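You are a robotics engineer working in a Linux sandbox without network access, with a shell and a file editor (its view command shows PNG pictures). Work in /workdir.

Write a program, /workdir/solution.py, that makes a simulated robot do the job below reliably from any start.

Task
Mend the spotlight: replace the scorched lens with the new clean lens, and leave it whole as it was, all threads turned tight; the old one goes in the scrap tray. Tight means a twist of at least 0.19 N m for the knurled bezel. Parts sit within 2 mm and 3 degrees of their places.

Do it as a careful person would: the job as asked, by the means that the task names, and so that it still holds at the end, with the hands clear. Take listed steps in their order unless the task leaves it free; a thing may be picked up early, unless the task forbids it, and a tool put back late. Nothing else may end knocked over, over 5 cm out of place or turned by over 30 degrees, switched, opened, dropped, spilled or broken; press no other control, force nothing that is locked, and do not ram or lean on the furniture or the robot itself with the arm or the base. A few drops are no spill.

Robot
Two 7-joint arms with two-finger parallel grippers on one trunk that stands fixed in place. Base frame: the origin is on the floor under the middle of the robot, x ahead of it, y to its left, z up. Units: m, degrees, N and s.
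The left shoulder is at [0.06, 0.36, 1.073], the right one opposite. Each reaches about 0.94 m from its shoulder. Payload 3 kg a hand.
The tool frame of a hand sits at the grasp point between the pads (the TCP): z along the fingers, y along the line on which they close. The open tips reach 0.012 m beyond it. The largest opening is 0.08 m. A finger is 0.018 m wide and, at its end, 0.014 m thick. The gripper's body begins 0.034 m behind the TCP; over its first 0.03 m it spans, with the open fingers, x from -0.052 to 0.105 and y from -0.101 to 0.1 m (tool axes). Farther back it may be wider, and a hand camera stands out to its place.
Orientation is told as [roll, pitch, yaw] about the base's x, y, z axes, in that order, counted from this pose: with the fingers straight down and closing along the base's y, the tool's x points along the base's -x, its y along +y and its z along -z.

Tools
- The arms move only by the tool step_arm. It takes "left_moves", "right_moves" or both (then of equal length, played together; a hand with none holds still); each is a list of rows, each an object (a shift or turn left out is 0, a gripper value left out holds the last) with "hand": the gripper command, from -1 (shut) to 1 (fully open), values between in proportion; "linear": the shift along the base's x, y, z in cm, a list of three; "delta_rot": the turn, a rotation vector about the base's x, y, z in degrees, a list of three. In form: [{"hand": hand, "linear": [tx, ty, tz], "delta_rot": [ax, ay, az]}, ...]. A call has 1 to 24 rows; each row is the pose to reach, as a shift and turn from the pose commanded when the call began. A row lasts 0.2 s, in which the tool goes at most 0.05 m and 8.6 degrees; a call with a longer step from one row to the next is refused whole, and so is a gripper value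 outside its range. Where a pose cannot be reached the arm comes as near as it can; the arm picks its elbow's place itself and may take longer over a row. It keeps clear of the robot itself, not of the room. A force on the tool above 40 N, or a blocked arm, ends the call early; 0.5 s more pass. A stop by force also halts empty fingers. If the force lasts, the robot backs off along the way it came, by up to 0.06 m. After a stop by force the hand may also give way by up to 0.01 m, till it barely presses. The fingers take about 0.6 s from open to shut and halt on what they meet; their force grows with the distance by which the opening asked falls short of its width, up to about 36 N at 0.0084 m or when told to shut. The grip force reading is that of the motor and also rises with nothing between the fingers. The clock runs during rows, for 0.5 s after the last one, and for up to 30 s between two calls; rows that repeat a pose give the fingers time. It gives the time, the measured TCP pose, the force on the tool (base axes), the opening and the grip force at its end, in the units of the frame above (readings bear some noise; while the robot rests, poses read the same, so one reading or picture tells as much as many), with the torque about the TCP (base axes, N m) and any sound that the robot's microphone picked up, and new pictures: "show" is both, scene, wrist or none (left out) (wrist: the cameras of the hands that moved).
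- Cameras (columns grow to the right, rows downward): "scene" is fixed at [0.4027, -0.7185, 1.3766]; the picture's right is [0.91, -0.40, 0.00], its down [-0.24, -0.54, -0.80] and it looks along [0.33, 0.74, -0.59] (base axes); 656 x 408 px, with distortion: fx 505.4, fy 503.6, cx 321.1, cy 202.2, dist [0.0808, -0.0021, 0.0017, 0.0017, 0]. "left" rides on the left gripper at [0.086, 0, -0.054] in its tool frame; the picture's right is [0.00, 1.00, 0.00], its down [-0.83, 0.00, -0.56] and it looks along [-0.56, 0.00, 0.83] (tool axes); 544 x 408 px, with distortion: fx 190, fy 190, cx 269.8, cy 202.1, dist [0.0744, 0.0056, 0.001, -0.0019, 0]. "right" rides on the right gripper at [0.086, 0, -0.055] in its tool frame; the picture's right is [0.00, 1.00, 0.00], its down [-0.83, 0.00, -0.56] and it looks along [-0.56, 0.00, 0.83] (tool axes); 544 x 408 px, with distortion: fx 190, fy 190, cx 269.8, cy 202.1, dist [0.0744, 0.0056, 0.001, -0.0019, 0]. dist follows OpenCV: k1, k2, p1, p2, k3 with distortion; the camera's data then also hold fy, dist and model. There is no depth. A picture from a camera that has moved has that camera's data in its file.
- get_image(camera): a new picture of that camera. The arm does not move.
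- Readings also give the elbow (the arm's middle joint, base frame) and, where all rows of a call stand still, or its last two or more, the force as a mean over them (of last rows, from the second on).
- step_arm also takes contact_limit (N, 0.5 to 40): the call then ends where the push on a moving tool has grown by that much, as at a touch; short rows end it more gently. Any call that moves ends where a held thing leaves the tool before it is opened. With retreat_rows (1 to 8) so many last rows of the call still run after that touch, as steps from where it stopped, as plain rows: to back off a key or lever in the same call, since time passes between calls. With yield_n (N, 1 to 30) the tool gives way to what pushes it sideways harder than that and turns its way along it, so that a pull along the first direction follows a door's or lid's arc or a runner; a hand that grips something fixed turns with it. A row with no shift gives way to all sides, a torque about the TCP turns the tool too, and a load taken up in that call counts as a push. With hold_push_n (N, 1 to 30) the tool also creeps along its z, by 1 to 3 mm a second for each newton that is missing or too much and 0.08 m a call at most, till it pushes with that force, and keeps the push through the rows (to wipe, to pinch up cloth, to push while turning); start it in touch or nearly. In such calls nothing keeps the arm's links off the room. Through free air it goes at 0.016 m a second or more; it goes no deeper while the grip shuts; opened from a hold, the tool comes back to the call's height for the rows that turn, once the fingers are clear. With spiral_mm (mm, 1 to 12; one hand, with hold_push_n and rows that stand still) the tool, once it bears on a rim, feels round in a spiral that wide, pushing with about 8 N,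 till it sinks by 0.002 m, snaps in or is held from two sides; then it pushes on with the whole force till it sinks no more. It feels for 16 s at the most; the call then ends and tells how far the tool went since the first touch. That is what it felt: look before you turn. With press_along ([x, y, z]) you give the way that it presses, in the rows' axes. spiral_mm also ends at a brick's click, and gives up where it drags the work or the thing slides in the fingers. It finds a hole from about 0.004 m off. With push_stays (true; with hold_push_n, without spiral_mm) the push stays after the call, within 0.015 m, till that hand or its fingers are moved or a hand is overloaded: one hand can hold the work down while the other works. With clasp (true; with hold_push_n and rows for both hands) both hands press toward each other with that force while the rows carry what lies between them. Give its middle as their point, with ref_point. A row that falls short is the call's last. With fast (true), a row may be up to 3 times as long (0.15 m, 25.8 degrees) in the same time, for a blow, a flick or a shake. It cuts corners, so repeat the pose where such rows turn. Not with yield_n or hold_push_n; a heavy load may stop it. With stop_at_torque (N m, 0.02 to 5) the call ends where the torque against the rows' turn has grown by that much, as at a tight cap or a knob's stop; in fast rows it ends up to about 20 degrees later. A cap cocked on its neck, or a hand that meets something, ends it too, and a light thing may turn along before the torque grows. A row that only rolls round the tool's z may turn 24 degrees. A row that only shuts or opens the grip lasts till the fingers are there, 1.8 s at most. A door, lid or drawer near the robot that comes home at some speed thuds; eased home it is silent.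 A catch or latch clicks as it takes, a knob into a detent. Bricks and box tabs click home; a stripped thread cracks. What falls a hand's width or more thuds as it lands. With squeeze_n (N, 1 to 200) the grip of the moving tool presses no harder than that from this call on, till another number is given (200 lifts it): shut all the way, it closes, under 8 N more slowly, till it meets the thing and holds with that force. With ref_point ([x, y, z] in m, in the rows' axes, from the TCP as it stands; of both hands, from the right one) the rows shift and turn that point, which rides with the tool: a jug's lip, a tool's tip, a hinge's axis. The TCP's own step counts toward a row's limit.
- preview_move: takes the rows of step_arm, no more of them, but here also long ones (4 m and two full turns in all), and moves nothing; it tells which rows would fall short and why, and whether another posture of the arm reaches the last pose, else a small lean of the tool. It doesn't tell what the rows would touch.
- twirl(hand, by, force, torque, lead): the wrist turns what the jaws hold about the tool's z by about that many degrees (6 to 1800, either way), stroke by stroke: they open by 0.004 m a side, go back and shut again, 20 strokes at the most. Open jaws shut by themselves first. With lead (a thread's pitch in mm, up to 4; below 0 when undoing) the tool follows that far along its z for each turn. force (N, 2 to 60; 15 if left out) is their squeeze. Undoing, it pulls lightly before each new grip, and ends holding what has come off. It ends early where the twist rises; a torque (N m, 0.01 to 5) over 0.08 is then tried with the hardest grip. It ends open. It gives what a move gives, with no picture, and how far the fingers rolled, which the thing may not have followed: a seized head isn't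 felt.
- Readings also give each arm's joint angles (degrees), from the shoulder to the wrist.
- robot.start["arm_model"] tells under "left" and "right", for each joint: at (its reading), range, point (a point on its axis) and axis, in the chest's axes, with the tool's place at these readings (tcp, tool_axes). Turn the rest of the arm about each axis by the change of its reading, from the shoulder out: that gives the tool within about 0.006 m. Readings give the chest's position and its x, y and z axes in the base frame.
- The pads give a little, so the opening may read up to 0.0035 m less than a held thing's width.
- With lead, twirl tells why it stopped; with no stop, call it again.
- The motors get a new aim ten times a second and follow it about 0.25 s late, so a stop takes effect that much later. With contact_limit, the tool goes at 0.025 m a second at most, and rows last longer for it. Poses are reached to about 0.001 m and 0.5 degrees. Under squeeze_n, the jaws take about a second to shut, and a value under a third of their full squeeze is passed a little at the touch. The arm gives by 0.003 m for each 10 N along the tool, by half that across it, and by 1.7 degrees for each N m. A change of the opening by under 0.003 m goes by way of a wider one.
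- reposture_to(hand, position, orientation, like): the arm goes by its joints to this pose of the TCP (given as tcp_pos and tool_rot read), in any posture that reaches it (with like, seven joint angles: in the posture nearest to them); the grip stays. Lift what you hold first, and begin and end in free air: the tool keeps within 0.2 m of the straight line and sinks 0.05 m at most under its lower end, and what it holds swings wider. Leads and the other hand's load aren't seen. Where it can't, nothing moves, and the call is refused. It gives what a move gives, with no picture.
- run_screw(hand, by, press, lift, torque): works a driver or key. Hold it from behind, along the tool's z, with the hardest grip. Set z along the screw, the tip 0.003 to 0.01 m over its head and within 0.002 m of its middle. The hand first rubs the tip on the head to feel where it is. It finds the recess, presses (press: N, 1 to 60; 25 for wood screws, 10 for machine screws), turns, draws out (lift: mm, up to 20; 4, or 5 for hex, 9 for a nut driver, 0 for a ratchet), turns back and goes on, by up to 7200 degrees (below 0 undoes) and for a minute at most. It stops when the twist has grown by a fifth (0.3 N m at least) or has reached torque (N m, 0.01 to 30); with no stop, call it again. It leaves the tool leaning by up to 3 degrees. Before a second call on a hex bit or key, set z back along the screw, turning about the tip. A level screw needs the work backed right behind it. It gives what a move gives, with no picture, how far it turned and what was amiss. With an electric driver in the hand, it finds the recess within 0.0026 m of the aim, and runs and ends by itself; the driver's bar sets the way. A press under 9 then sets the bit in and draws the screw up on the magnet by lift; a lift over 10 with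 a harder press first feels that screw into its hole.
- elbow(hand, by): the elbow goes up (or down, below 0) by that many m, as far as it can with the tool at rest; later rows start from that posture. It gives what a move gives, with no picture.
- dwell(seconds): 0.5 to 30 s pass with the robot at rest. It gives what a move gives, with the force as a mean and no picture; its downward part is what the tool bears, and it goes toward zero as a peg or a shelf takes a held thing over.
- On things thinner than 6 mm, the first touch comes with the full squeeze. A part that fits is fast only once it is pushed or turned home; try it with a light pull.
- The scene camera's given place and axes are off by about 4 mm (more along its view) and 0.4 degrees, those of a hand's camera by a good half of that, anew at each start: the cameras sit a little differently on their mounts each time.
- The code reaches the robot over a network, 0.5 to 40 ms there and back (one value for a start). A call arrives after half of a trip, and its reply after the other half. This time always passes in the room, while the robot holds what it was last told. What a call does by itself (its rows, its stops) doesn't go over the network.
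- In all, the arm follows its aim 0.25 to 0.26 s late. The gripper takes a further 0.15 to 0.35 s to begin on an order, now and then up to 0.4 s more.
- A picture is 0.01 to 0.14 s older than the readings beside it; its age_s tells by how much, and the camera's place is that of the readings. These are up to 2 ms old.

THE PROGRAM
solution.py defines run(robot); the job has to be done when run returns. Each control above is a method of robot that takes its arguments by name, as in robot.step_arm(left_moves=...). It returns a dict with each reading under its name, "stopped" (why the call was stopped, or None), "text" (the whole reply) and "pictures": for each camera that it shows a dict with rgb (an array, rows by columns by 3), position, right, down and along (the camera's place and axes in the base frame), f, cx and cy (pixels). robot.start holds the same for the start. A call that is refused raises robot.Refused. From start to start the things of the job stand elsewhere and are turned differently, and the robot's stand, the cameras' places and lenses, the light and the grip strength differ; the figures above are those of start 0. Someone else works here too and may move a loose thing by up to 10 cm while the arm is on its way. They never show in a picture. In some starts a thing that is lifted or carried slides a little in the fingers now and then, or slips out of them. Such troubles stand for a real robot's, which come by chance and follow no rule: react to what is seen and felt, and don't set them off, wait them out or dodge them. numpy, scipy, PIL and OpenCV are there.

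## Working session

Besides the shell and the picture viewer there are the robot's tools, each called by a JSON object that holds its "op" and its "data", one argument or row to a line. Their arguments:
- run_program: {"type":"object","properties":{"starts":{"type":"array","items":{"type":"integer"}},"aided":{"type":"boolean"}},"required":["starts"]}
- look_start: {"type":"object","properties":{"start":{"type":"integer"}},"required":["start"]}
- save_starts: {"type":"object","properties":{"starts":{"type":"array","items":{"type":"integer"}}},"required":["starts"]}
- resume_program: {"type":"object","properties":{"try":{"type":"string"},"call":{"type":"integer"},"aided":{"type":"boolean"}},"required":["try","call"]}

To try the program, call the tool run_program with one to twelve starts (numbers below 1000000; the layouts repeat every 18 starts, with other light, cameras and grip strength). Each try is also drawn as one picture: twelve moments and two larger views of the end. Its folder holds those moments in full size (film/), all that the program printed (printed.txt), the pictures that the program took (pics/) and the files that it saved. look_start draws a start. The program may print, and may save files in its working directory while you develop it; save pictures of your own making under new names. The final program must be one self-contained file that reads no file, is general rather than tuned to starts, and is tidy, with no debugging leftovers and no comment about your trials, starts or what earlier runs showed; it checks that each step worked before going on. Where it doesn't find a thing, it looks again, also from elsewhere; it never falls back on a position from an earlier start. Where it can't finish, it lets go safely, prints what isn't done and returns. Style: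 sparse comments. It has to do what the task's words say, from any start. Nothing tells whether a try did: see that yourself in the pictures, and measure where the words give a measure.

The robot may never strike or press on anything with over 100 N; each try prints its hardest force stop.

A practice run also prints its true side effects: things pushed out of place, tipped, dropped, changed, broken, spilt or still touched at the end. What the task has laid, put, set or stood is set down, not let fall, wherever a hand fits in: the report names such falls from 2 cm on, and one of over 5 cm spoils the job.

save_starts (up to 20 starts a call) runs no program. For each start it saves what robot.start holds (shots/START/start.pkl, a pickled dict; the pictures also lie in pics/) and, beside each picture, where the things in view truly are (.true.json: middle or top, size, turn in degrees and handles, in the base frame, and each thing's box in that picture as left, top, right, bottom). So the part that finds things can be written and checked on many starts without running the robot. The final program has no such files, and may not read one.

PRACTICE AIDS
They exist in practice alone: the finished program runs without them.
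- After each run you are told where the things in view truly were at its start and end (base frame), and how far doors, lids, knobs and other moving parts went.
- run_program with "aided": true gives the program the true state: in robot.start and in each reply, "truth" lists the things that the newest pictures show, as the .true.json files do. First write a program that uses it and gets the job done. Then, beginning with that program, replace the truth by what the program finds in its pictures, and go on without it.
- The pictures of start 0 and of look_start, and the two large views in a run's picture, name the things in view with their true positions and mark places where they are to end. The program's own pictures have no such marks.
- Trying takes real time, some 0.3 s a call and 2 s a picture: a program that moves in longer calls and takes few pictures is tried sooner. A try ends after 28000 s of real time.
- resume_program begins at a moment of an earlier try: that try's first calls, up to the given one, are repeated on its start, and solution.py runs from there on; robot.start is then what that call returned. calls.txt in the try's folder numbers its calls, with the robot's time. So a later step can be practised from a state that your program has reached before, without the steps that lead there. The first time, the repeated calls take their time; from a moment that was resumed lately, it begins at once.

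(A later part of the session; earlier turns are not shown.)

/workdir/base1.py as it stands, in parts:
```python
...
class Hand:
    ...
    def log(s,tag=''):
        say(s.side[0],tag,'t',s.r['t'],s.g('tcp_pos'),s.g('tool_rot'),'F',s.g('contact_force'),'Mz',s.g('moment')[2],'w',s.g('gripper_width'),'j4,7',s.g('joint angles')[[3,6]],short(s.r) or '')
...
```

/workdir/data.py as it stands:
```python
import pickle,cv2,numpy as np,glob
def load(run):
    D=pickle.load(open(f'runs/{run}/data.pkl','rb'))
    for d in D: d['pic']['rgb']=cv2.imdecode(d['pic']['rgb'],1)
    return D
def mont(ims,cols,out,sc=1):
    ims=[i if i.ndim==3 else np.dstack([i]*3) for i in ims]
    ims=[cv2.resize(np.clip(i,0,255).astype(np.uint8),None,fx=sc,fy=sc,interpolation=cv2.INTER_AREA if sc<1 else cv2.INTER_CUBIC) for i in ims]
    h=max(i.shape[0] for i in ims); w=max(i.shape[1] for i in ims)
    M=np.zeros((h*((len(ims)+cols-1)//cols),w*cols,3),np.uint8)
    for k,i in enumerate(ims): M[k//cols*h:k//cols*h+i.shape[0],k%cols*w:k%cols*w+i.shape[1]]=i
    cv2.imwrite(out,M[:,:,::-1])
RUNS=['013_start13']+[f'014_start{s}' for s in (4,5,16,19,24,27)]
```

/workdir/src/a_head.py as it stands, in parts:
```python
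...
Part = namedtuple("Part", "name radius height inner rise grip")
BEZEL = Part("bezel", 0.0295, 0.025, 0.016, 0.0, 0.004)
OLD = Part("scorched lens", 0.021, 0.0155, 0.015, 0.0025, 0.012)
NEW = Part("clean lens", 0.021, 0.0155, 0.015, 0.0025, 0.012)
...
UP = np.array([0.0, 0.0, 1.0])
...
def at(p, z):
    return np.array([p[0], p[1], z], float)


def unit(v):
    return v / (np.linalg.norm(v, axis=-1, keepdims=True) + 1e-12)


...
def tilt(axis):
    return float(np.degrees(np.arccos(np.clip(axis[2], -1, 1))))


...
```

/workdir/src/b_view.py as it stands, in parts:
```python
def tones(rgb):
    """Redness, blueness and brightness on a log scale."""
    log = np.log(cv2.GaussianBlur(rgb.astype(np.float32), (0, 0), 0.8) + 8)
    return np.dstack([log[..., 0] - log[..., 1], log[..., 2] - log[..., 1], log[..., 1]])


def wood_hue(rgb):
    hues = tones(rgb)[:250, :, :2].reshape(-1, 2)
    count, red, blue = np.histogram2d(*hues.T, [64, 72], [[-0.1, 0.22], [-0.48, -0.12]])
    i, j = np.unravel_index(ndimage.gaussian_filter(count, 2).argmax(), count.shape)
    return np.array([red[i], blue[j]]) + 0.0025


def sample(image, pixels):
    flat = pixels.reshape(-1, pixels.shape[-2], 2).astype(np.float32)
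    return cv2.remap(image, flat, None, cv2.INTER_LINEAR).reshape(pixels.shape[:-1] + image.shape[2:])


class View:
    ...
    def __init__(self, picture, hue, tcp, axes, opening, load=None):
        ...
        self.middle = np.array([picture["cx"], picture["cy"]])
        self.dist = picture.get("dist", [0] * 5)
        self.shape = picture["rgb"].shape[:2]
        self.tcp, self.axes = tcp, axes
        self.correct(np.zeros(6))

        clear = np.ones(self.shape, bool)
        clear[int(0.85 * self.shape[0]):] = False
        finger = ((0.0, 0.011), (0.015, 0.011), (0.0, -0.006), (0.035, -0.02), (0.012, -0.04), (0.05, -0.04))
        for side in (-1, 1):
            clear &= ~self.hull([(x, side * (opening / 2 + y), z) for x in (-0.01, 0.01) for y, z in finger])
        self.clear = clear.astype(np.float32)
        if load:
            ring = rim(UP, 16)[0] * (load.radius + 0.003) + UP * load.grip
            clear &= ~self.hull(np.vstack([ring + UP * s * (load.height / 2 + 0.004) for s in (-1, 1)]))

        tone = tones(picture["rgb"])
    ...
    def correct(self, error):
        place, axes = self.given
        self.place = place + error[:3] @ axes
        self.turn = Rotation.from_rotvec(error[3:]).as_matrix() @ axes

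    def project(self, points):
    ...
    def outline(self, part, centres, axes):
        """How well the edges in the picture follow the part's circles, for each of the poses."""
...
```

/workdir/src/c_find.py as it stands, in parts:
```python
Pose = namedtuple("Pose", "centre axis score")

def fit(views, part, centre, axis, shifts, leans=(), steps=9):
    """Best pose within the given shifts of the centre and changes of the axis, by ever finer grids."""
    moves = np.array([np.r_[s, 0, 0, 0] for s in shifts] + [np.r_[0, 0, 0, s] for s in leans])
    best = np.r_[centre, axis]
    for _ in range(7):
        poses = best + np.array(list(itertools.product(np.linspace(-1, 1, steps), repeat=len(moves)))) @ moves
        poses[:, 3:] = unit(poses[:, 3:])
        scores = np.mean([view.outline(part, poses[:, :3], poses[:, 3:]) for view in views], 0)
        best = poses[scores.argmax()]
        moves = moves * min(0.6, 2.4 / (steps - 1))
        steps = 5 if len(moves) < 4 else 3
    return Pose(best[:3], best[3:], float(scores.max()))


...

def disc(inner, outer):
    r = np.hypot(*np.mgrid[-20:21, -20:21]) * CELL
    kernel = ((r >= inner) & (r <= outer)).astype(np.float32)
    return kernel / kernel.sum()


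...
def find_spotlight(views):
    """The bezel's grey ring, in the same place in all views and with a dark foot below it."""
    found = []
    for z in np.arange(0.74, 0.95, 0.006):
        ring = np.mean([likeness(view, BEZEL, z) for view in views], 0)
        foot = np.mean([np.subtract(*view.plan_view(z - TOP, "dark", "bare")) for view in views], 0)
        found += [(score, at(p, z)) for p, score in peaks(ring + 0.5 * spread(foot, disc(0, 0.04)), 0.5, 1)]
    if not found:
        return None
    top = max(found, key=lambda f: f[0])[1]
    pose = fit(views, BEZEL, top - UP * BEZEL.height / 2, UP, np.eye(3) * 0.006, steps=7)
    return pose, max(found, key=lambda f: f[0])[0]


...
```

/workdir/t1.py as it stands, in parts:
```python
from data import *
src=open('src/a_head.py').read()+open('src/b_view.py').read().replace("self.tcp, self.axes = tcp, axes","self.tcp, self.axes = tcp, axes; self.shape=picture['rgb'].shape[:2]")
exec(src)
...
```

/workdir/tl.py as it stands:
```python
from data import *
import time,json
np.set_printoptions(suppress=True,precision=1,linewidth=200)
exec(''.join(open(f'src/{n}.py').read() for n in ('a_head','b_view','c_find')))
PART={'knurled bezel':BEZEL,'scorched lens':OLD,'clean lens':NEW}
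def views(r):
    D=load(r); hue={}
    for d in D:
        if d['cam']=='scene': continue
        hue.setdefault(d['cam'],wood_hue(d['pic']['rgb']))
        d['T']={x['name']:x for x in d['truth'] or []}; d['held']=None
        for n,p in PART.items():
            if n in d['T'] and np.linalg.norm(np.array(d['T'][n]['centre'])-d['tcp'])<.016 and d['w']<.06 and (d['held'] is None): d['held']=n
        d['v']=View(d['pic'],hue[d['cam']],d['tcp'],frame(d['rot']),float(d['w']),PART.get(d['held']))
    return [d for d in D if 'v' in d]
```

View /workdir/tmp/a.png

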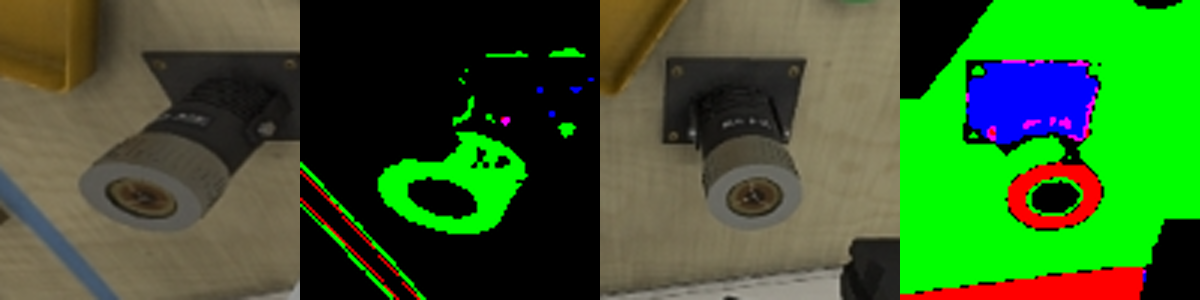

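```bash
cd /workdir && cat > t3.py <<'E'
from tl import *
np.set_printoptions(precision=2)
def wh(rgb):
    t=tones(rgb)[...,:2]; grey=np.median(t[-35:].reshape(-1,2),0); hues=t[:250].reshape(-1,2)-grey
    count,red,blue=np.histogram2d(*hues.T,[50,60],[[-.05,.2],[-.42,-.12]])
    i,j=np.unravel_index(ndimage.gaussian_filter(count,3).argmax(),count.shape)
    return grey,np.array([red[i],blue[j]])+.0025
for r in RUNS:
    D=load(r); print(r,*wh(D[0]['pic']['rgb']),*wh(D[1]['pic']['rgb']))
for s in range(18):
    st=pickle.load(open(f'shots/{s}/start.pkl','rb')); print(s,*wh(st['pictures']['left']['rgb']),*wh(st['pictures']['right']['rgb']))
E
python t3.py
```

```text
013_start13 [ 0.02 -0.04] [ 0.06 -0.2 ] [ 0.02 -0.05] [ 0.06 -0.2 ]
014_start4 [-0.   -0.03] [ 0.06 -0.19] [ 0.01 -0.1 ] [ 0.05 -0.19]
014_start5 [-0.03  0.  ] [ 0.06 -0.2 ] [ 0.03 -0.05] [ 0.06 -0.2 ]
014_start16 [ 0.01 -0.02] [ 0.06 -0.2 ] [ 0.01 -0.04] [ 0.06 -0.19]
014_start19 [ 0.02 -0.07] [ 0.2  -0.27] [ 0.   -0.04] [ 0.06 -0.2 ]
014_start24 [ 0.01 -0.01] [ 0.06 -0.2 ] [ 0.03 -0.05] [ 0.05 -0.18]
014_start27 [ 0.04 -0.07] [ 0.06 -0.2 ] [ 0.03 -0.06] [ 0.06 -0.19]
0 [ 0.1 -0.1] [ 0.05 -0.19] [ 0.16 -0.11] [ 0.06 -0.21]
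1 [-0.01 -0.02] [ 0.06 -0.18] [ 0.04 -0.04] [ 0.06 -0.21]
2 [ 0.09 -0.06] [ 0.06 -0.19] [ 0.02 -0.03] [ 0.06 -0.21]
3 [-0.04  0.03] [ 0.06 -0.2 ] [-0.02  0.02] [ 0.06 -0.21]
4 [-0.   -0.03] [ 0.06 -0.19] [ 0.  -0.1] [ 0.06 -0.2 ]
5 [-0.03  0.01] [ 0.06 -0.21] [ 0.02 -0.04] [ 0.06 -0.2 ]
6 [ 0.03 -0.06] [ 0.06 -0.2 ] [-0.02 -0.02] [ 0.06 -0.19]
7 [ 0.15 -0.11] [ 0.06 -0.21] [-0.02 -0.03] [ 0.06 -0.2 ]
8 [-0.02 -0.03] [ 0.06 -0.2 ] [-0.01 -0.03] [ 0.06 -0.2 ]
9 [ 0.04 -0.05] [ 0.06 -0.2 ] [ 0.02 -0.06] [ 0.06 -0.21]
10 [-0.03 -0.04] [ 0.06 -0.19] [ 0.03 -0.08] [ 0.05 -0.18]
11 [-0.02 -0.02] [ 0.06 -0.19] [ 0.03 -0.01] [ 0.06 -0.2 ]
12 [ 0.01 -0.03] [ 0.06 -0.21] [ 0.02 -0.06] [ 0.06 -0.19]
13 [ 0.02 -0.04] [ 0.06 -0.21] [ 0.02 -0.04] [ 0.06 -0.2 ]
14 [ 0.04 -0.06] [ 0.06 -0.2 ] [-0.08  0.  ] [ 0.06 -0.2 ]
15 [ 0.03 -0.06] [ 0.06 -0.19] [ 0.07 -0.08] [ 0.05 -0.19]
16 [ 0.01 -0.01] [ 0.06 -0.21] [ 0.01 -0.04] [ 0.06 -0.19]
17 [ 0.03 -0.05] [ 0.06 -0.19] [0.03 0.01] [ 0.06 -0.21]
```

```bash
cd /workdir && python - <<'E'
s=open('src/b_view.py').read()
a=s.index('def wood_hue'); b=s.index('def sample')
s=s[:a]+'''def wood_hue(rgb):
    """The bench's hue in this camera; the gripper's grey along the picture's foot gives the colour cast."""
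    hues = tones(rgb)[..., :2]
    hue = np.median(hues[-35:], (0, 1)) + [0.06, -0.2]
    near = (np.abs(hues - hue) < [0.035, 0.06]).all(-1)
    return np.median(hues[near], 0) if near.sum() > 500 else hue


'''+s[b:]
open('src/b_view.py','w').write(s)
E
cat > t3.py <<'E'
from tl import *
for r in RUNS:
    D=views(r); print(r)
    if r.endswith('19'): print(find_spotlight([d['v'] for d in D[:2]]))
    for d in D[2:]:
        v=d['v']
        if d['held']:
            p=PART[d['held']]; T=d['T'][d['held']]; c=np.array(T['centre'])-UP*p.rise/2; A=v.axes
            t=time.time(); f=fit([v],p,v.tcp+A[:,2]*p.grip,-A[:,2],[A[:,0]*.012,A[:,2]*.009],[A[:,0]*.4],steps=15)
            print('  ',d['tag'],p.name[:5],'err',1000*A.T@(f.centre-c),'tilt',round(tilt(f.axis),1),T['tilt'],'s',round(f.score,2),round(time.time()-t,1))
E
python t3.py
```

```text
013_start13
   lifted bezel err [0.1 0.1 1.1] tilt 0.3 0 s 0.44 0.2
   over bezel err [-0.3 -0.5  0.9] tilt 0.6 0 s 0.4 0.1
   low bezel err [ 8.4  0.1 -3.3] tilt 1.8 0 s 0.37 0.1
   tray scorc err [-2.5  0.7  1.9] tilt 0.7 0 s 0.44 0.1
   lifted scorc err [-2.3  0.1  1.7] tilt 0.7 0 s 0.43 0.1
   over scorc err [-3.2  0.2  2.5] tilt 1.4 0 s 0.44 0.1
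   low scorc err [-0.3 -0.   1. ] tilt 1.6 0 s 0.5 0.1
   lifted clean err [-2.5  0.7  2. ] tilt 1.2 0 s 0.51 0.1
   over seat clean err [-3.4  0.1  2.3] tilt 2.3 0 s 0.51 0.1
   at seat clean err [-2.5 -0.5  2.3] tilt 1.6 0 s 0.55 0.1
   lifted bezel err [-2.4  0.2  4.6] tilt 1.9 0 s 0.38 0.1
   over seat bezel err [-0.5 -0.1  0.7] tilt 0.9 0 s 0.39 0.1
   at seat bezel err [-2.3 -0.2  4.2] tilt 1.9 0 s 0.38 0.1
014_start4
   lifted bezel err [-6.2 -0.2  4.3] tilt 2.4 1 s 0.33 0.1
   tray scorc err [-3.4 -0.7 -0.3] tilt 4.8 0 s 0.36 0.1
   lifted scorc err [-1.5  0.  -1.7] tilt 5.8 0 s 0.35 0.1
   over scorc err [-1.9  0.1 -0.7] tilt 2.3 0 s 0.35 0.1
   low scorc err [-2.7 -0.1 -0.5] tilt 1.6 0 s 0.38 0.1
   lifted clean err [ 4.5 -0.5 -6.6] tilt 6.7 1 s 0.37 0.1
   over clean err [-10.    0.2   8.1] tilt 8.2 0 s 0.33 0.1
   low clean err [-12.1   0.6   9.9] tilt 13.8 1 s 0.34 0.1
   lifted clean err [-6.9  0.2  2.7] tilt 1.8 1 s 0.44 0.1
   over seat clean err [-5.3 -0.3  1.3] tilt 1.3 1 s 0.45 0.1
   at seat clean err [ 0.1  0.2 -2.7] tilt 3.1 1 s 0.43 0.1
   lifted bezel err [-5.8 -0.2  2.1] tilt 0.3 0 s 0.44 0.1
   over seat bezel err [-5.6  0.1  1.6] tilt 0.3 0 s 0.42 0.1
   at seat bezel err [-2.1 -0.   0.6] tilt 1.2 0 s 0.41 0.1
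014_start5
   lifted bezel err [-6.1 -0.2  4.3] tilt 1.1 0 s 0.4 0.1
   over bezel err [-8.  -0.2  6.4] tilt 1.4 0 s 0.29 0.1
   low bezel err [-15.    0.4   9.7] tilt 3.4 0 s 0.28 0.1
   tray scorc err [-15.2   0.3  11.4] tilt 3.2 0 s 0.34 0.1
   lifted scorc err [-15.4   0.6  11.4] tilt 3.0 0 s 0.34 0.1
   over scorc err [-16.4   0.6  11.9] tilt 3.3 0 s 0.33 0.1
   low scorc err [0.3 0.4 0. ] tilt 2.2 0 s 0.38 0.1
   lifted clean err [-11.1  -0.1   9.1] tilt 1.4 0 s 0.33 0.1
   over clean err [-12.4  -0.    9.4] tilt 0.5 0 s 0.35 0.1
   low clean err [-10.7  -0.3   7.5] tilt 3.4 0 s 0.41 0.1
   lifted clean err [-2.2 -0.3  1.6] tilt 5.8 0 s 0.45 0.1
   over seat clean err [-0.6 -0.1 -0.4] tilt 6.6 0 s 0.42 0.1
   at seat clean err [-0.8 -0.2 -0.1] tilt 7.6 0 s 0.44 0.1
   lifted bezel err [-8.   0.4  7. ] tilt 1.1 0 s 0.35 0.1
   over seat bezel err [-1.   0.4  2.2] tilt 2.0 0 s 0.27 0.1
   at seat bezel err [-3.1 -0.1  4.3] tilt 0.2 0 s 0.3 0.1
014_start16
   lifted bezel err [-3.2  0.5  4.1] tilt 0.7 0 s 0.44 0.1
   over bezel err [-3.9 -0.   4.8] tilt 0.4 0 s 0.39 0.1
   low bezel err [-3.7 -0.4  4.5] tilt 0.7 1 s 0.39 0.1
   tray scorc err [-4.9 -0.3  5.8] tilt 20.6 20 s 0.43 0.1
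   lifted scorc err [-5.6 -0.4  5.4] tilt 21.0 20 s 0.42 0.1
   over scorc err [-5.2 -0.4  5. ] tilt 20.7 20 s 0.42 0.1
   low scorc err [-5.3 -0.3  5.6] tilt 21.3 20 s 0.41 0.1
   lifted clean err [-1.  -0.4  1.3] tilt 6.5 0 s 0.47 0.1
   over seat clean err [-4.6 -0.6  5. ] tilt 0.8 0 s 0.52 0.1
   at seat clean err [-4.4 -0.   4.6] tilt 0.2 0 s 0.54 0.1
   lifted bezel err [-3.9 -0.   4.9] tilt 0.9 0 s 0.41 0.1
   over seat bezel err [-0.6  0.2  2.9] tilt 2.1 0 s 0.37 0.1
   at seat bezel err [-3.   0.   3.5] tilt 0.4 0 s 0.39 0.1
014_start19
(Pose(centre=array([ 0.8, -0.1,  0.8]), axis=array([0., 0., 1.]), score=0.5849098567606605), np.float32(1.4069858))
   lifted bezel err [-4.6 -0.2  1.8] tilt 1.1 1 s 0.33 0.1
   over bezel err [-2.7  0.4  0.7] tilt 0.7 0 s 0.41 0.1
   low bezel err [-4.9  2.   2.6] tilt 0.9 1 s 0.37 0.1
   tray scorc err [-2.   0.1 -1.1] tilt 6.9 0 s 0.37 0.1
   lifted scorc err [-2.4  0.1 -1.3] tilt 6.0 0 s 0.38 0.1
   over scorc err [-7.2  0.2  3. ] tilt 2.0 0 s 0.42 0.1
   low scorc err [-11.4   0.2   6.4] tilt 4.5 0 s 0.4 0.1
   lifted clean err [-1.7 -0.  -1. ] tilt 6.1 0 s 0.49 0.1
   over seat clean err [-3.6 -0.  -0.5] tilt 5.2 0 s 0.48 0.1
   at seat clean err [-0.4  0.6 -1.8] tilt 6.3 0 s 0.44 0.1
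014_start24
   lifted bezel err [-1.5  0.1 -3.1] tilt 0.2 0 s 0.35 0.1
   over bezel err [-2.7  0.2 -2.9] tilt 0.1 0 s 0.39 0.1
   low bezel err [-1.9 -0.4 -3.7] tilt 0.5 0 s 0.37 0.1
   tray scorc err [-0.5 -0.3 -5.5] tilt 4.4 0 s 0.41 0.1
   lifted scorc err [-0.5  0.2 -5.1] tilt 4.5 0 s 0.4 0.1
   over scorc err [-0.5  0.2 -5.2] tilt 5.1 0 s 0.41 0.1
   low scorc err [-0.5  0.5 -3.9] tilt 0.3 0 s 0.43 0.1
   lifted clean err [ 1.5 -0.2 -5.1] tilt 2.2 0 s 0.43 0.1
   over seat clean err [-3.6 -0.  -1.8] tilt 0.5 0 s 0.43 0.1
   at seat clean err [ 1.2  0.4 -5.8] tilt 2.1 0 s 0.46 0.1
   lifted bezel err [-2.2 -0.3 -3.5] tilt 0.2 0 s 0.43 0.1
   over seat bezel err [-2.   0.2 -3. ] tilt 0.1 0 s 0.41 0.1
   at seat bezel err [-1.9  0.4 -2.3] tilt 0.2 0 s 0.4 0.1
014_start27
   tray bezel err [14.5 -0.3 -2.3] tilt 29.3 57 s 0.29 0.1
   lifted bezel err [10.  -0.3 -0.5] tilt 28.6 57 s 0.33 0.1
   over bezel err [ 9.9 -0.3 -0.4] tilt 30.0 57 s 0.32 0.1
   low bezel err [-1.5 -0.1  1.3] tilt 16.9 56 s 0.41 0.1
   lifted clean err [-3.4 -0.3  1.8] tilt 2.1 0 s 0.53 0.1
   over seat clean err [-2.4 -0.3  0.7] tilt 1.8 0 s 0.48 0.1
   at seat clean err [-1.2 -0.1  0.3] tilt 0.9 0 s 0.47 0.1
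```

```bash
cd /workdir && cat > t4.py <<'E'
from tl import *
ims=[]
def draw(im,v,part,c,ax,o,sc,col):
    out=rim(ax,60)[0]
    for r,h in ((part.radius,part.height/2),(part.radius,-part.height/2),(part.inner,part.height/2+part.rise)):
        for u in (v.project(c+r*out+h*ax)-o+.5)*sc-.5: cv2.circle(im,tuple(int(round(x)) for x in u),1,col,-1)
for r,idx in (('013_start13',(7,13,20)),('014_start5',(9,14,26))):
    D=views(r)
    for i in idx:
        d=D[i]; v=d['v']; p=PART[d['held']]; A=v.axes
        f=fit([v],p,v.tcp+A[:,2]*p.grip,-A[:,2],[A[:,0]*.012,A[:,2]*.009],[A[:,0]*.4],steps=15)
        o=np.array([200,210]); im=cv2.resize(d['pic']['rgb'][210:340,200:340],None,fx=4,fy=4,interpolation=cv2.INTER_CUBIC)
        im=cv2.convertScaleAbs(im,alpha=1.5); draw(im,v,p,f.centre,f.axis,o,4,(255,0,0)); ims.append(im)
mont(ims,3,'tmp/a.png',1)
E
python t4.py
```

```text
(no output)
```

View /workdir/tmp/a.png

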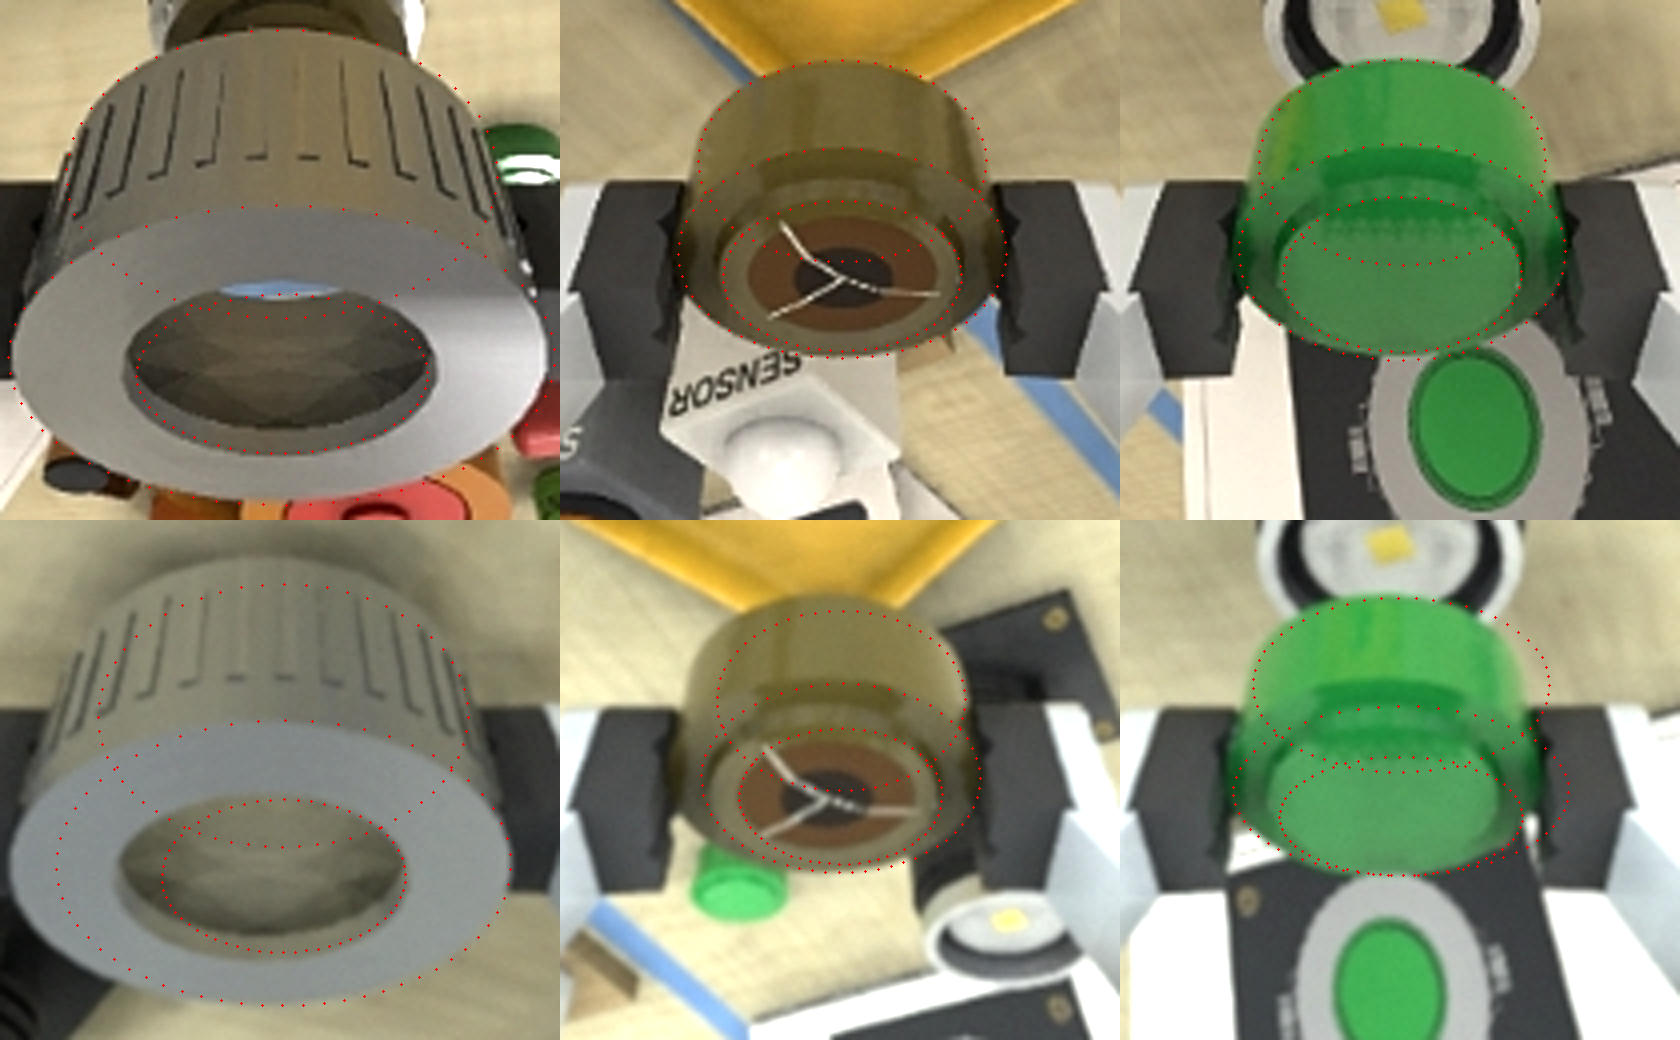

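```bash
cd /workdir && cat >> src/c_find.py <<'E'


def sighted(view, point, across, along):
    """Shifts across and along the line of sight."""
    ray = unit(point - view.place)
    side = unit(np.cross(ray, view.turn[1]))
    return [side * across, np.cross(ray, side) * across, ray * along]


def calibrate(views, centre):
    """The camera's mounting error and the bezel's middle, from views all round it; its height is known."""
    error = np.zeros(6)
    for span in (0.007, 0.002):
        poses = [fit([view], BEZEL, centre, UP, sighted(view, centre, span, span), steps=13) for view in views]
        sights = [(view, view.turn @ (pose.centre - view.place)) for view, pose in zip(views, poses) if pose.score > 0.3]
        if len(sights) < 3:
            return None

        def misfit(x):
            result = [x[:3] / 0.0025, x[3:6] / 0.0045]
            for view, seen in sights:
                view.correct(x[:6])
                expected = view.turn @ (at(x[6:], centre[2]) - view.place)
                result += [(unit(expected) - unit(seen)) / 0.0015, [np.log(np.linalg.norm(expected) / np.linalg.norm(seen)) / 0.008]]
            return np.concatenate(result)

        solved = least_squares(misfit, np.r_[error, centre[:2]], loss="soft_l1", x_scale=0.001)
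        error, centre = solved.x[:6], at(solved.x[6:], centre[2])
        for view in views:
            view.correct(error)
    return error, centre, solved.fun[6:].reshape(-1, 4)
E
sed -i 's/BEZEL = Part("bezel", 0.0295, 0.025, 0.016,/BEZEL = Part("bezel", 0.0291, 0.025, 0.0166,/' src/a_head.py
cat > t5.py <<'E'
from tl import *
for r in RUNS:
    D=views(r); V=[d['v'] for d in D if d['tag']=='spot']; c=np.array(D[2]['T']['knurled bezel']['centre']); c[2]=.8249
    t=time.time(); err,cen,res=calibrate(V,c+[.002,-.002,0])
    print(r,'err',1000*err,'centre',1000*(cen-c),round(time.time()-t,1),'res',np.abs(res[:,:3]).max(1),res[:,3])
    # best dims
    out=[]
    for key,rng in (('radius',np.arange(.028,.0305,.0001)),('inner',np.arange(.0155,.0178,.0001)),('height',np.arange(.022,.028,.0002))):
        sc=[np.mean([v.outline(BEZEL._replace(**{key:x}),(cen-UP*((x-.025)/2 if key=='height' else 0))[None],UP[None])[0] for v in V]) for x in rng]; out.append(1000*rng[np.argmax(sc)])
    print('     dims',np.array(out),round(max(sc),2))
E
python t5.py
```

```text
013_start13 err [ 0.6  0.9 -1.2 -0.3  1.2  0.9] centre [ 0.5 -0.1  0. ] 1.1 res [0.5 0.7 1.2 1.6 1.3] [ 0.1  0.1 -0.   0.  -0.2]
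     dims [28.9 17.2 25. ] 0.65
014_start4 err [ 1.7 -2.2 -3.2 -1.5  1.7  1.3] centre [-0.2  0.   0. ] 1.1 res [1.3 0.7 0.6 1.5 1. ] [-0.2 -0.5  0.1  0.1  0.3]
     dims [28.8 17.1 25. ] 0.64
014_start5 err [ 2.5 -1.3 -6.4 -1.   0.4  0.7] centre [-0.5  0.1  0. ] 0.9 res [0.4 0.8 1.  0.3 0.6] [-0.3 -0.1 -0.2 -0.5  0.8]
     dims [28.9 17.1 24.4] 0.63
014_start16 err [ 0.6  0.7 -4.5  0.7 -2.8 -1.4] centre [ 0.5 -0.1  0. ] 1.0 res [1.  0.2 0.6 0.2 0.6] [ 0.3 -0.1 -0.9 -0.4  0.6]
     dims [28.8 17.  24.6] 0.64
014_start19 err [-1.2 -1.5 -3.6 -0.4 -0.2 -0.5] centre [ 0.4 -0.5  0. ] 1.0 res [0.2 1.1 0.7 0.2 0.5] [-0.2 -0.1  0.5 -0.2 -0.3]
     dims [28.8 17.2 25. ] 0.65
014_start24 err [-1.6 -2.6  1.4 -2.  -1.1 -1.2] centre [-0.  -0.1  0. ] 1.0 res [0.6 1.4 0.1 0.8 0.3] [-0.2 -0.2  0.2  0.3  0.3]
     dims [28.9 17.2 24.6] 0.65
014_start27 err [-0.5 -0.1 -0.2  1.3 -2.7 -2.1] centre [-0.1  0.2  0. ] 0.9 res [1.6 1.1 0.1 1.9 0.5] [-0.7 -0.1 -0.   0.2 -0.1]
     dims [28.8 17.2 25. ] 0.65
```

```bash
cd /workdir && sed -i 's/BEZEL = Part("bezel", 0.0291, 0.025, 0.0166,/BEZEL = Part("bezel", 0.0294, 0.025, 0.0175,/' src/a_head.py && python t5.py && cat > t6.py <<'E'
from tl import *
from scipy.optimize import minimize
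S={OLD:[],NEW:[]}
for r in RUNS:
    D=views(r); V=[d['v'] for d in D if d['tag']=='spot']; c=np.array(D[2]['T']['knurled bezel']['centre']); c[2]=.8249
    err,cen,res=calibrate(V,c+[.002,-.002,0])
    for d in D[2:]:
        if d['cam']!=D[2]['cam']: continue
        d['v'].correct(err)
        for n,p in (('scorched lens',OLD),('clean lens',NEW)):
            if n in d['T'] and d['T'][n]['tilt']==0 and (d['held']==n or d['tag'] in('old','seated','near','laid') and np.linalg.norm((d['T'][n]['centre']-d['tcp'])[:2])<.01):
                S[p].append((d['v'],np.array(d['T'][n]['centre'])-UP*.009,d['tag']))
for p in S:
    g=np.array(list(itertools.product((-.0007,0,.0007),repeat=3)))
    def sc(x):
        q=p._replace(radius=x[0],height=x[1],inner=x[2],rise=x[3])
        return -np.mean([v.outline(q,b+UP*x[1]/2+g,np.tile(UP,(27,1))).max() for v,b,t in S[p]])
    x0=np.array([.021,.0155,.0155,.0025]); o=minimize(sc,x0,method='Nelder-Mead',options=dict(initial_simplex=np.vstack([x0,x0+.0007*np.eye(4)]),maxfev=90))
    print(p.name,len(S[p]),(1000*o.x).round(2).tolist(),o.fun,sc(x0))
E
python t6.py
```

```text
013_start13 err [ 0.5  0.4 -2.8  1.9  0.7  0.6] centre [ 0.5 -0.1  0. ] 1.1 res [0.7 0.8 1.1 1.9 1.3] [-0.6  0.1 -0.3 -0.2 -0. ]
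     dims [29.4 17.4 25.2] 0.67
014_start4 err [ 1.6 -3.  -5.   1.4  1.   0.8] centre [-0.3  0.   0. ] 1.2 res [0.9 1.1 0.7 1.  1. ] [-1.2 -0.5 -0.3 -0.2  0.7]
     dims [29.3 17.4 25.8] 0.66
014_start5 err [ 2.5 -2.1 -8.3  1.3  0.2  0.6] centre [-0.5  0.2  0. ] 1.0 res [0.9 0.8 0.4 0.6 0.8] [-0.9 -0.2 -0.4 -0.4  0.6]
     dims [29.4 17.4 25.2] 0.64
014_start16 err [ 0.7  0.  -6.5  2.9 -1.9 -1. ] centre [ 0.5 -0.1  0. ] 1.0 res [1.5 0.2 0.5 0.2 0.1] [-0.7  0.  -0.7 -0.3  0.3]
     dims [29.4 17.3 25.8] 0.65
014_start19 err [-1.3 -2.2 -5.6  1.4 -0.9 -1. ] centre [ 0.3 -0.5  0. ] 1.0 res [1.  1.3 0.8 0.1 0.2] [-1.  -0.3  0.2  0.  -0.3]
     dims [29.3 17.5 25.6] 0.67
014_start24 err [-1.5 -3.3 -0.2  1.  -1.2 -1.2] centre [-0.1  0.   0. ] 1.0 res [0.8 1.2 0.9 0.9 0.3] [-0.8 -0.4 -0.   0.   0.3]
     dims [29.4 17.5 25.2] 0.67
014_start27 err [-0.4 -0.5 -2.   2.7 -2.4 -1.9] centre [-0.1  0.2  0. ] 1.0 res [1.8 1.1 0.2 0.8 0.4] [-1.1 -0.4  0.   0.  -0. ]
     dims [29.3 17.4 25.6] 0.67
scorched lens 33 [20.94, 15.88, 15.58, 3.0] -0.4446611904878242 -0.4313303052936313
clean lens 37 [20.82, 15.68, 16.29, 3.21] -0.5349246912200083 -0.5194369546511418
```

```bash
cd /workdir && sed -i 's/BEZEL = Part("bezel", 0.0294, 0.025, 0.0175,/BEZEL = Part("bezel", 0.0285, 0.025, 0.017,/' src/a_head.py && python t5.py && python t6.py
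```

```text
013_start13 err [ 0.5  1.3  0.3 -1.3  0.9  0.7] centre [ 0.5 -0.1  0. ] 0.9 res [0.7 0.8 1.5 1.6 1.4] [ 0.4  0.1 -0.1  0.3 -0.1]
     dims [28.6 17.  25. ] 0.67
014_start4 err [ 1.7 -1.9 -2.  -1.9  1.3  1. ] centre [-0.2  0.   0. ] 0.9 res [0.9 0.8 0.4 1.7 0.7] [ 0.  -0.2 -0.  -0.3  0.7]
     dims [28.5 16.9 25.4] 0.66
014_start5 err [ 2.4 -1.  -5.1 -1.9 -0.2  0.3] centre [-0.5  0.2  0. ] 0.9 res [0.6 0.4 0.8 0.1 0.4] [ 0.  -0.2 -0.2 -0.2  0.5]
     dims [28.5 16.9 24.8] 0.64
014_start16 err [ 0.6  0.9 -3.3  0.1 -2.3 -1.2] centre [ 0.6 -0.1  0. ] 0.9 res [0.8 0.3 0.3 0.1 0.2] [ 0.3  0.2 -0.5 -0.3  0.1]
     dims [28.5 16.8 25.6] 0.66
014_start19 err [-1.3 -1.1 -2.4 -2.  -0.9 -1. ] centre [ 0.3 -0.5  0. ] 1.0 res [0.6 1.5 0.6 0.1 0.4] [ 0.1 -0.2  0.2  0.  -0.1]
     dims [28.5 17.1 25.6] 0.68
014_start24 err [-1.5 -2.2  2.7 -3.1 -1.6 -1.5] centre [-0.  0.  0.] 0.9 res [0.8 1.7 0.4 0.5 0.1] [ 0.3 -0.1  0.   0.1  0.5]
     dims [28.5 17.1 25.2] 0.67
014_start27 err [-0.5  0.3  1.   0.2 -2.7 -2.1] centre [-0.1  0.3  0. ] 0.9 res [1.5 0.8 0.1 1.4 0.5] [ 0.  -0.3  0.1  0.2  0.1]
     dims [28.5 17.  25.4] 0.67
scorched lens 33 [20.38, 15.35, 14.83, 2.57] -0.44897999920480536 -0.4199071770256428
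clean lens 37 [20.23, 15.24, 17.52, 2.18] -0.5621324846897596 -0.506880198579907
```

```bash
cd /workdir && sed -i 's/0.021, 0.0155, 0.015, 0.0025, 0.012)/0.0204, 0.0153, 0.0155, 0.0026, 0.012)/' src/a_head.py && python - <<'E'
s=open('src/c_find.py').read()
a=s.index('def fit('); b=s.index('def disc')
s=s[:a]+'''def fit(views, part, centre, axis, shifts, leans=()):
    """The pose that fits the edges best. Shifts of the centre and leans of the axis are (step, steps each way)."""
    steps = np.array([np.r_[step, 0, 0, 0] for step, _ in shifts] + [np.r_[0, 0, 0, step] for step, _ in leans])
    ranges = [range(-count, count + 1) for _, count in (*shifts, *leans)]
    best = np.r_[centre, axis]
    for _ in range(8):
        poses = best + np.array(list(itertools.product(*ranges))) @ steps
        poses[:, 3:] = unit(poses[:, 3:])
        scores = np.concatenate([np.mean([view.outline(part, some[:, :3], some[:, 3:]) for view in views], 0)
                                 for some in np.array_split(poses, len(poses) // 2000 + 1)])
        best = poses[scores.argmax()]
        steps = steps * 0.7
        ranges = [range(-2, 3) if len(steps) < 4 else range(-1, 2)] * len(steps)
    return Pose(best[:3], best[3:], float(scores.max()))


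def level(count):
    return [(step, count) for step in np.eye(3)[:2] * 0.001]


'''+s[b:]
s=s.replace("UP, np.eye(3) * 0.006, steps=7)","UP, [(step, 4) for step in np.eye(3) * 0.0015])")
s=s.replace("return [side * across, np.cross(ray, side) * across, ray * along]","return [(side * 0.0008, across), (np.cross(ray, side) * 0.0008, across), (ray * 0.003, along)]")
s=s.replace("for span in (0.007, 0.002):","for across, along in ((9, 3), (2, 1)):").replace("sighted(view, centre, span, span), steps=13)","sighted(view, centre, across, along))")
s+='''

def in_hand(view, part):
    """Pose of a part between the fingers, where it can only slide along them and pivot."""
    x, y, z = view.axes.T
    centre = view.tcp + z * part.grip
    ray = unit(centre - view.place - y * (y @ (centre - view.place)))
    return fit([view], part, centre, -z, [(np.cross(ray, y) * 0.0009, 13), (ray * 0.003, 5)], [(x * 0.09, 7)])
'''
open('src/c_find.py','w').write(s)
E
cat > t3.py <<'E'
from tl import *
E={}
for r in RUNS:
    D=views(r); V=[d['v'] for d in D if d['tag']=='spot']; c=np.array(D[2]['T']['knurled bezel']['centre']); c[2]=.8249
    err,cen,res=calibrate(V,c+[.002,-.002,0])
    for d in D[2:]:
        v=d['v']
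        if d['held'] and d['cam']==D[2]['cam']:
            v.correct(err)
            p=PART[d['held']]; T=d['T'][d['held']]; c=np.array(T['centre'])-UP*p.rise/2; A=v.axes
            t=time.time(); f=in_hand(v,p); e=1000*A.T@(f.centre-c)
            E.setdefault(p.name,[]).append([e[0],e[2],tilt(f.axis)-T['tilt'],f.score*100])
            if max(abs(e))>2.5 or abs(tilt(f.axis)-T['tilt'])>3: print('  ',r,d['tag'],p.name[:5],'err',e,'tilt',round(tilt(f.axis),1),T['tilt'],'s',round(f.score,2),round(time.time()-t,1))
for n,e in E.items(): print(n,len(e)); print(np.percentile(e,[0,10,50,90,100],axis=0).T)
E
python t3.py
```

```text
   013_start13 tray scorc err [-2.5  0.7  0.6] tilt 0.7 0 s 0.43 0.2
   013_start13 lifted scorc err [-2.8  0.1  0.7] tilt 0.9 0 s 0.43 0.2
   013_start13 over scorc err [-2.9  0.2  0.9] tilt 1.0 0 s 0.44 0.2
   013_start13 lifted clean err [-2.7  0.7  0.9] tilt 0.5 0 s 0.51 0.2
   014_start4 tray scorc err [-3.1 -0.7  1.6] tilt 1.3 0 s 0.43 0.2
   014_start4 lifted scorc err [-2.9  0.   1.7] tilt 1.8 0 s 0.44 0.2
   014_start4 over scorc err [-2.5  0.1  1.4] tilt 1.6 0 s 0.45 0.2
   014_start4 over seat clean err [-3.9 -0.3  2.1] tilt 1.6 1 s 0.52 0.2
   014_start5 lifted clean err [-4.2 -0.1  5.2] tilt 7.0 0 s 0.41 0.2
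   014_start5 over clean err [-6.9 -0.   7.3] tilt 6.4 0 s 0.51 0.2
   014_start5 low clean err [-5.2 -0.3  2.9] tilt 3.1 0 s 0.44 0.2
   014_start19 low bezel err [-7.1  2.   3.9] tilt 2.5 1 s 0.34 0.2
   014_start19 lifted scorc err [-3.1  0.1  0.5] tilt 1.3 0 s 0.44 0.2
   014_start19 over seat clean err [-5.1 -0.   1.9] tilt 2.5 0 s 0.52 0.2
   014_start24 tray scorc err [ 1.4 -0.3 -2.8] tilt 5.7 0 s 0.43 0.2
   014_start24 lifted scorc err [ 2.4  0.2 -3.2] tilt 5.8 0 s 0.43 0.2
   014_start24 over scorc err [-2.9  0.2  1.2] tilt 1.6 0 s 0.46 0.2
   014_start24 low scorc err [ 2.5  0.5 -2.6] tilt 5.1 0 s 0.42 0.2
   014_start27 tray bezel err [ 2.8 -0.3  1.5] tilt 40.5 57 s 0.52 0.2
   014_start27 lifted bezel err [ 2.9 -0.3  2. ] tilt 40.3 57 s 0.52 0.2
   014_start27 over bezel err [ 2.9 -0.3  2. ] tilt 40.3 57 s 0.52 0.2
   014_start27 low bezel err [ 3.  -0.1  0.7] tilt 40.4 56 s 0.7 0.2
bezel 35
[[ -7.1  -0.9  -0.3   2.    3. ]
 [ -0.4  -0.2   0.5   1.3   3.9]
 [-16.7  -9.7   0.2   0.6   1.5]
 [ 33.8  52.1  56.3  61.8  69.7]]
scorched lens 24
[[-3.1 -2.9 -1.6  1.3  2.5]
 [-3.2 -2.3  0.4  1.4  1.7]
 [-0.5 -0.2  1.   4.3  5.8]
 [41.7 42.  43.4 47.8 49.2]]
clean lens 24
[[-6.9 -4.8 -1.5 -0.1  1.1]
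 [-1.4 -0.7  0.3  2.7  7.3]
 [-0.3  0.   0.7  2.9  7. ]
 [41.2 48.3 51.1 53.8 55.6]]
```

```bash
cd /workdir && sed -i 's/finger = ((0.0, 0.011), (0.015, 0.011), (0.0, -0.006),/finger = ((0.004, 0.011), (0.015, 0.011), (0.004, -0.006),/' src/b_view.py && python t3.py
```

```text
   014_start5 lifted clean err [-5.6 -0.1  6.1] tilt 7.0 0 s 0.38 0.1
   014_start5 over clean err [-6.9 -0.   7.3] tilt 7.0 0 s 0.47 0.2
   014_start5 low clean err [-5.2 -0.3  2.9] tilt 3.3 0 s 0.42 0.1
   014_start16 lifted scorc err [-3.  -0.4  0.8] tilt 19.9 20 s 0.42 0.2
   014_start16 over scorc err [-3.5 -0.4  1.3] tilt 20.0 20 s 0.41 0.2
   014_start16 low scorc err [-3.2 -0.3  1.3] tilt 21.0 20 s 0.4 0.2
   014_start16 lifted clean err [-3.3 -0.4  1.3] tilt 1.3 0 s 0.52 0.2
   014_start19 low bezel err [-7.5  2.   4.1] tilt 2.7 1 s 0.34 0.2
   014_start19 over seat clean err [-4.6 -0.   1.5] tilt 2.2 0 s 0.5 0.2
   014_start24 tray scorc err [-3.  -0.3  1. ] tilt 1.8 0 s 0.42 0.1
   014_start24 low scorc err [-11.6   0.5   5.7] tilt 0.7 0 s 0.41 0.2
   014_start27 tray bezel err [ 0.8 -0.3  1.3] tilt 48.5 57 s 0.54 0.2
   014_start27 lifted bezel err [ 2.5 -0.3  1.9] tilt 41.8 57 s 0.54 0.2
   014_start27 over bezel err [ 0.7 -0.3  1.9] tilt 48.5 57 s 0.55 0.2
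   014_start27 low bezel err [ 0.5 -0.1  1.2] tilt 48.7 56 s 0.73 0.2
bezel 35
[[ -7.5  -0.9  -0.3   0.6   2.5]
 [ -0.4  -0.2   0.4   1.3   4.1]
 [-15.2  -4.7   0.2   0.6   1.7]
 [ 33.6  52.4  56.4  61.7  73.3]]
scorched lens 24
[[-11.6  -3.2  -1.7   0.5   1.1]
 [ -1.6  -1.    0.4   1.5   5.7]
 [ -0.2   0.    0.6   1.3   1.8]
 [ 40.   41.   42.   46.8  49. ]]
clean lens 24
[[-6.9 -5.  -0.5  1.1  1.3]
 [-1.7 -1.1 -0.4  2.5  7.3]
 [-0.5 -0.2  0.9  3.   7. ]
 [37.6 47.2 49.6 52.7 54.3]]
```

```bash
cd /workdir && cat >> tl.py <<'E'
def draw(d,part,poses,half=60,sc=4):
    v=d['v']; o=(v.project(poses[0].centre)-half).astype(int); o=np.clip(o,0,[544-2*half,408-2*half])
    im=cv2.resize(d['pic']['rgb'][o[1]:o[1]+2*half,o[0]:o[0]+2*half],None,fx=sc,fy=sc,interpolation=cv2.INTER_CUBIC); im=cv2.convertScaleAbs(im,alpha=1.4)
    for f,col in zip(poses,((255,0,0),(0,0,255),(255,255,255))):
        out=rim(f.axis,60)[0]
        for r,h in ((part.radius,part.height/2),(part.radius,-part.height/2),(part.inner,part.height/2+part.rise)):
            for u in (v.project(f.centre+r*out+h*f.axis)-o+.5)*sc-.5: cv2.circle(im,tuple(int(round(x)) for x in u),1,col,-1)
    return im
def cal(r):
    D=views(r); V=[d['v'] for d in D if d['tag']=='spot']; c=np.array(D[2]['T']['knurled bezel']['centre']); c[2]=.8249
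    err,cen,res=calibrate(V,c+[.002,-.002,0])
    for d in D:
        if d['cam']==D[2]['cam']: d['v'].correct(err)
    return D
E
cat > t3.py <<'E'
from tl import *
ims=[]
for r in RUNS[2:6]:
    D=cal(r)
    for d in D[2:]:
        v=d['v']
        if d['held'] and d['cam']==D[2]['cam']:
            p=PART[d['held']]; T=d['T'][d['held']]; c=np.array(T['centre'])-UP*p.rise/2; A=v.axes
            f=in_hand(v,p); e=1000*A.T@(f.centre-c)
            if max(abs(e))>3.2:
                g=fit([v],p,c,UP if T['tilt']<3 else -A[:,2],[(A[:,0]*.0003,2),(A[:,2]*.0003,2)],[(A[:,0]*.01,1)])
                print('  ',r,d['tag'],p.name[:5],'err',e,'s',round(f.score,2),'at truth',round(g.score,2),1000*A.T@(g.centre-c)); ims.append(draw(d,p,[f,g]))
mont(ims[:8],4,'tmp/a.png',.9)
E
python t3.py
```

```text
   014_start5 lifted clean err [-5.6 -0.1  6.1] s 0.38 at truth 0.34 [-1.6 -0.   1.4]
   014_start5 over clean err [-6.9 -0.   7.3] s 0.47 at truth 0.33 [-1.9 -0.   1.2]
   014_start5 low clean err [-5.2 -0.3  2.9] s 0.42 at truth 0.38 [-1.9 -0.   0.5]
   014_start16 over scorc err [-3.5 -0.4  1.3] s 0.41 at truth 0.42 [-1.8 -0.   0.1]
   014_start16 low scorc err [-3.2 -0.3  1.3] s 0.4 at truth 0.4 [-0.7 -0.  -0.4]
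   014_start16 lifted clean err [-3.3 -0.4  1.3] s 0.52 at truth 0.5 [-1.8  0.   0.5]
   014_start19 low bezel err [-7.5  2.   4.1] s 0.34 at truth 0.55 [-0.7  0.   0.4]
   014_start19 over seat clean err [-4.6 -0.   1.5] s 0.5 at truth 0.5 [-1.7  0.  -0.4]
   014_start24 low scorc err [-11.6   0.5   5.7] s 0.41 at truth 0.44 [ 1.6  0.  -1. ]
```

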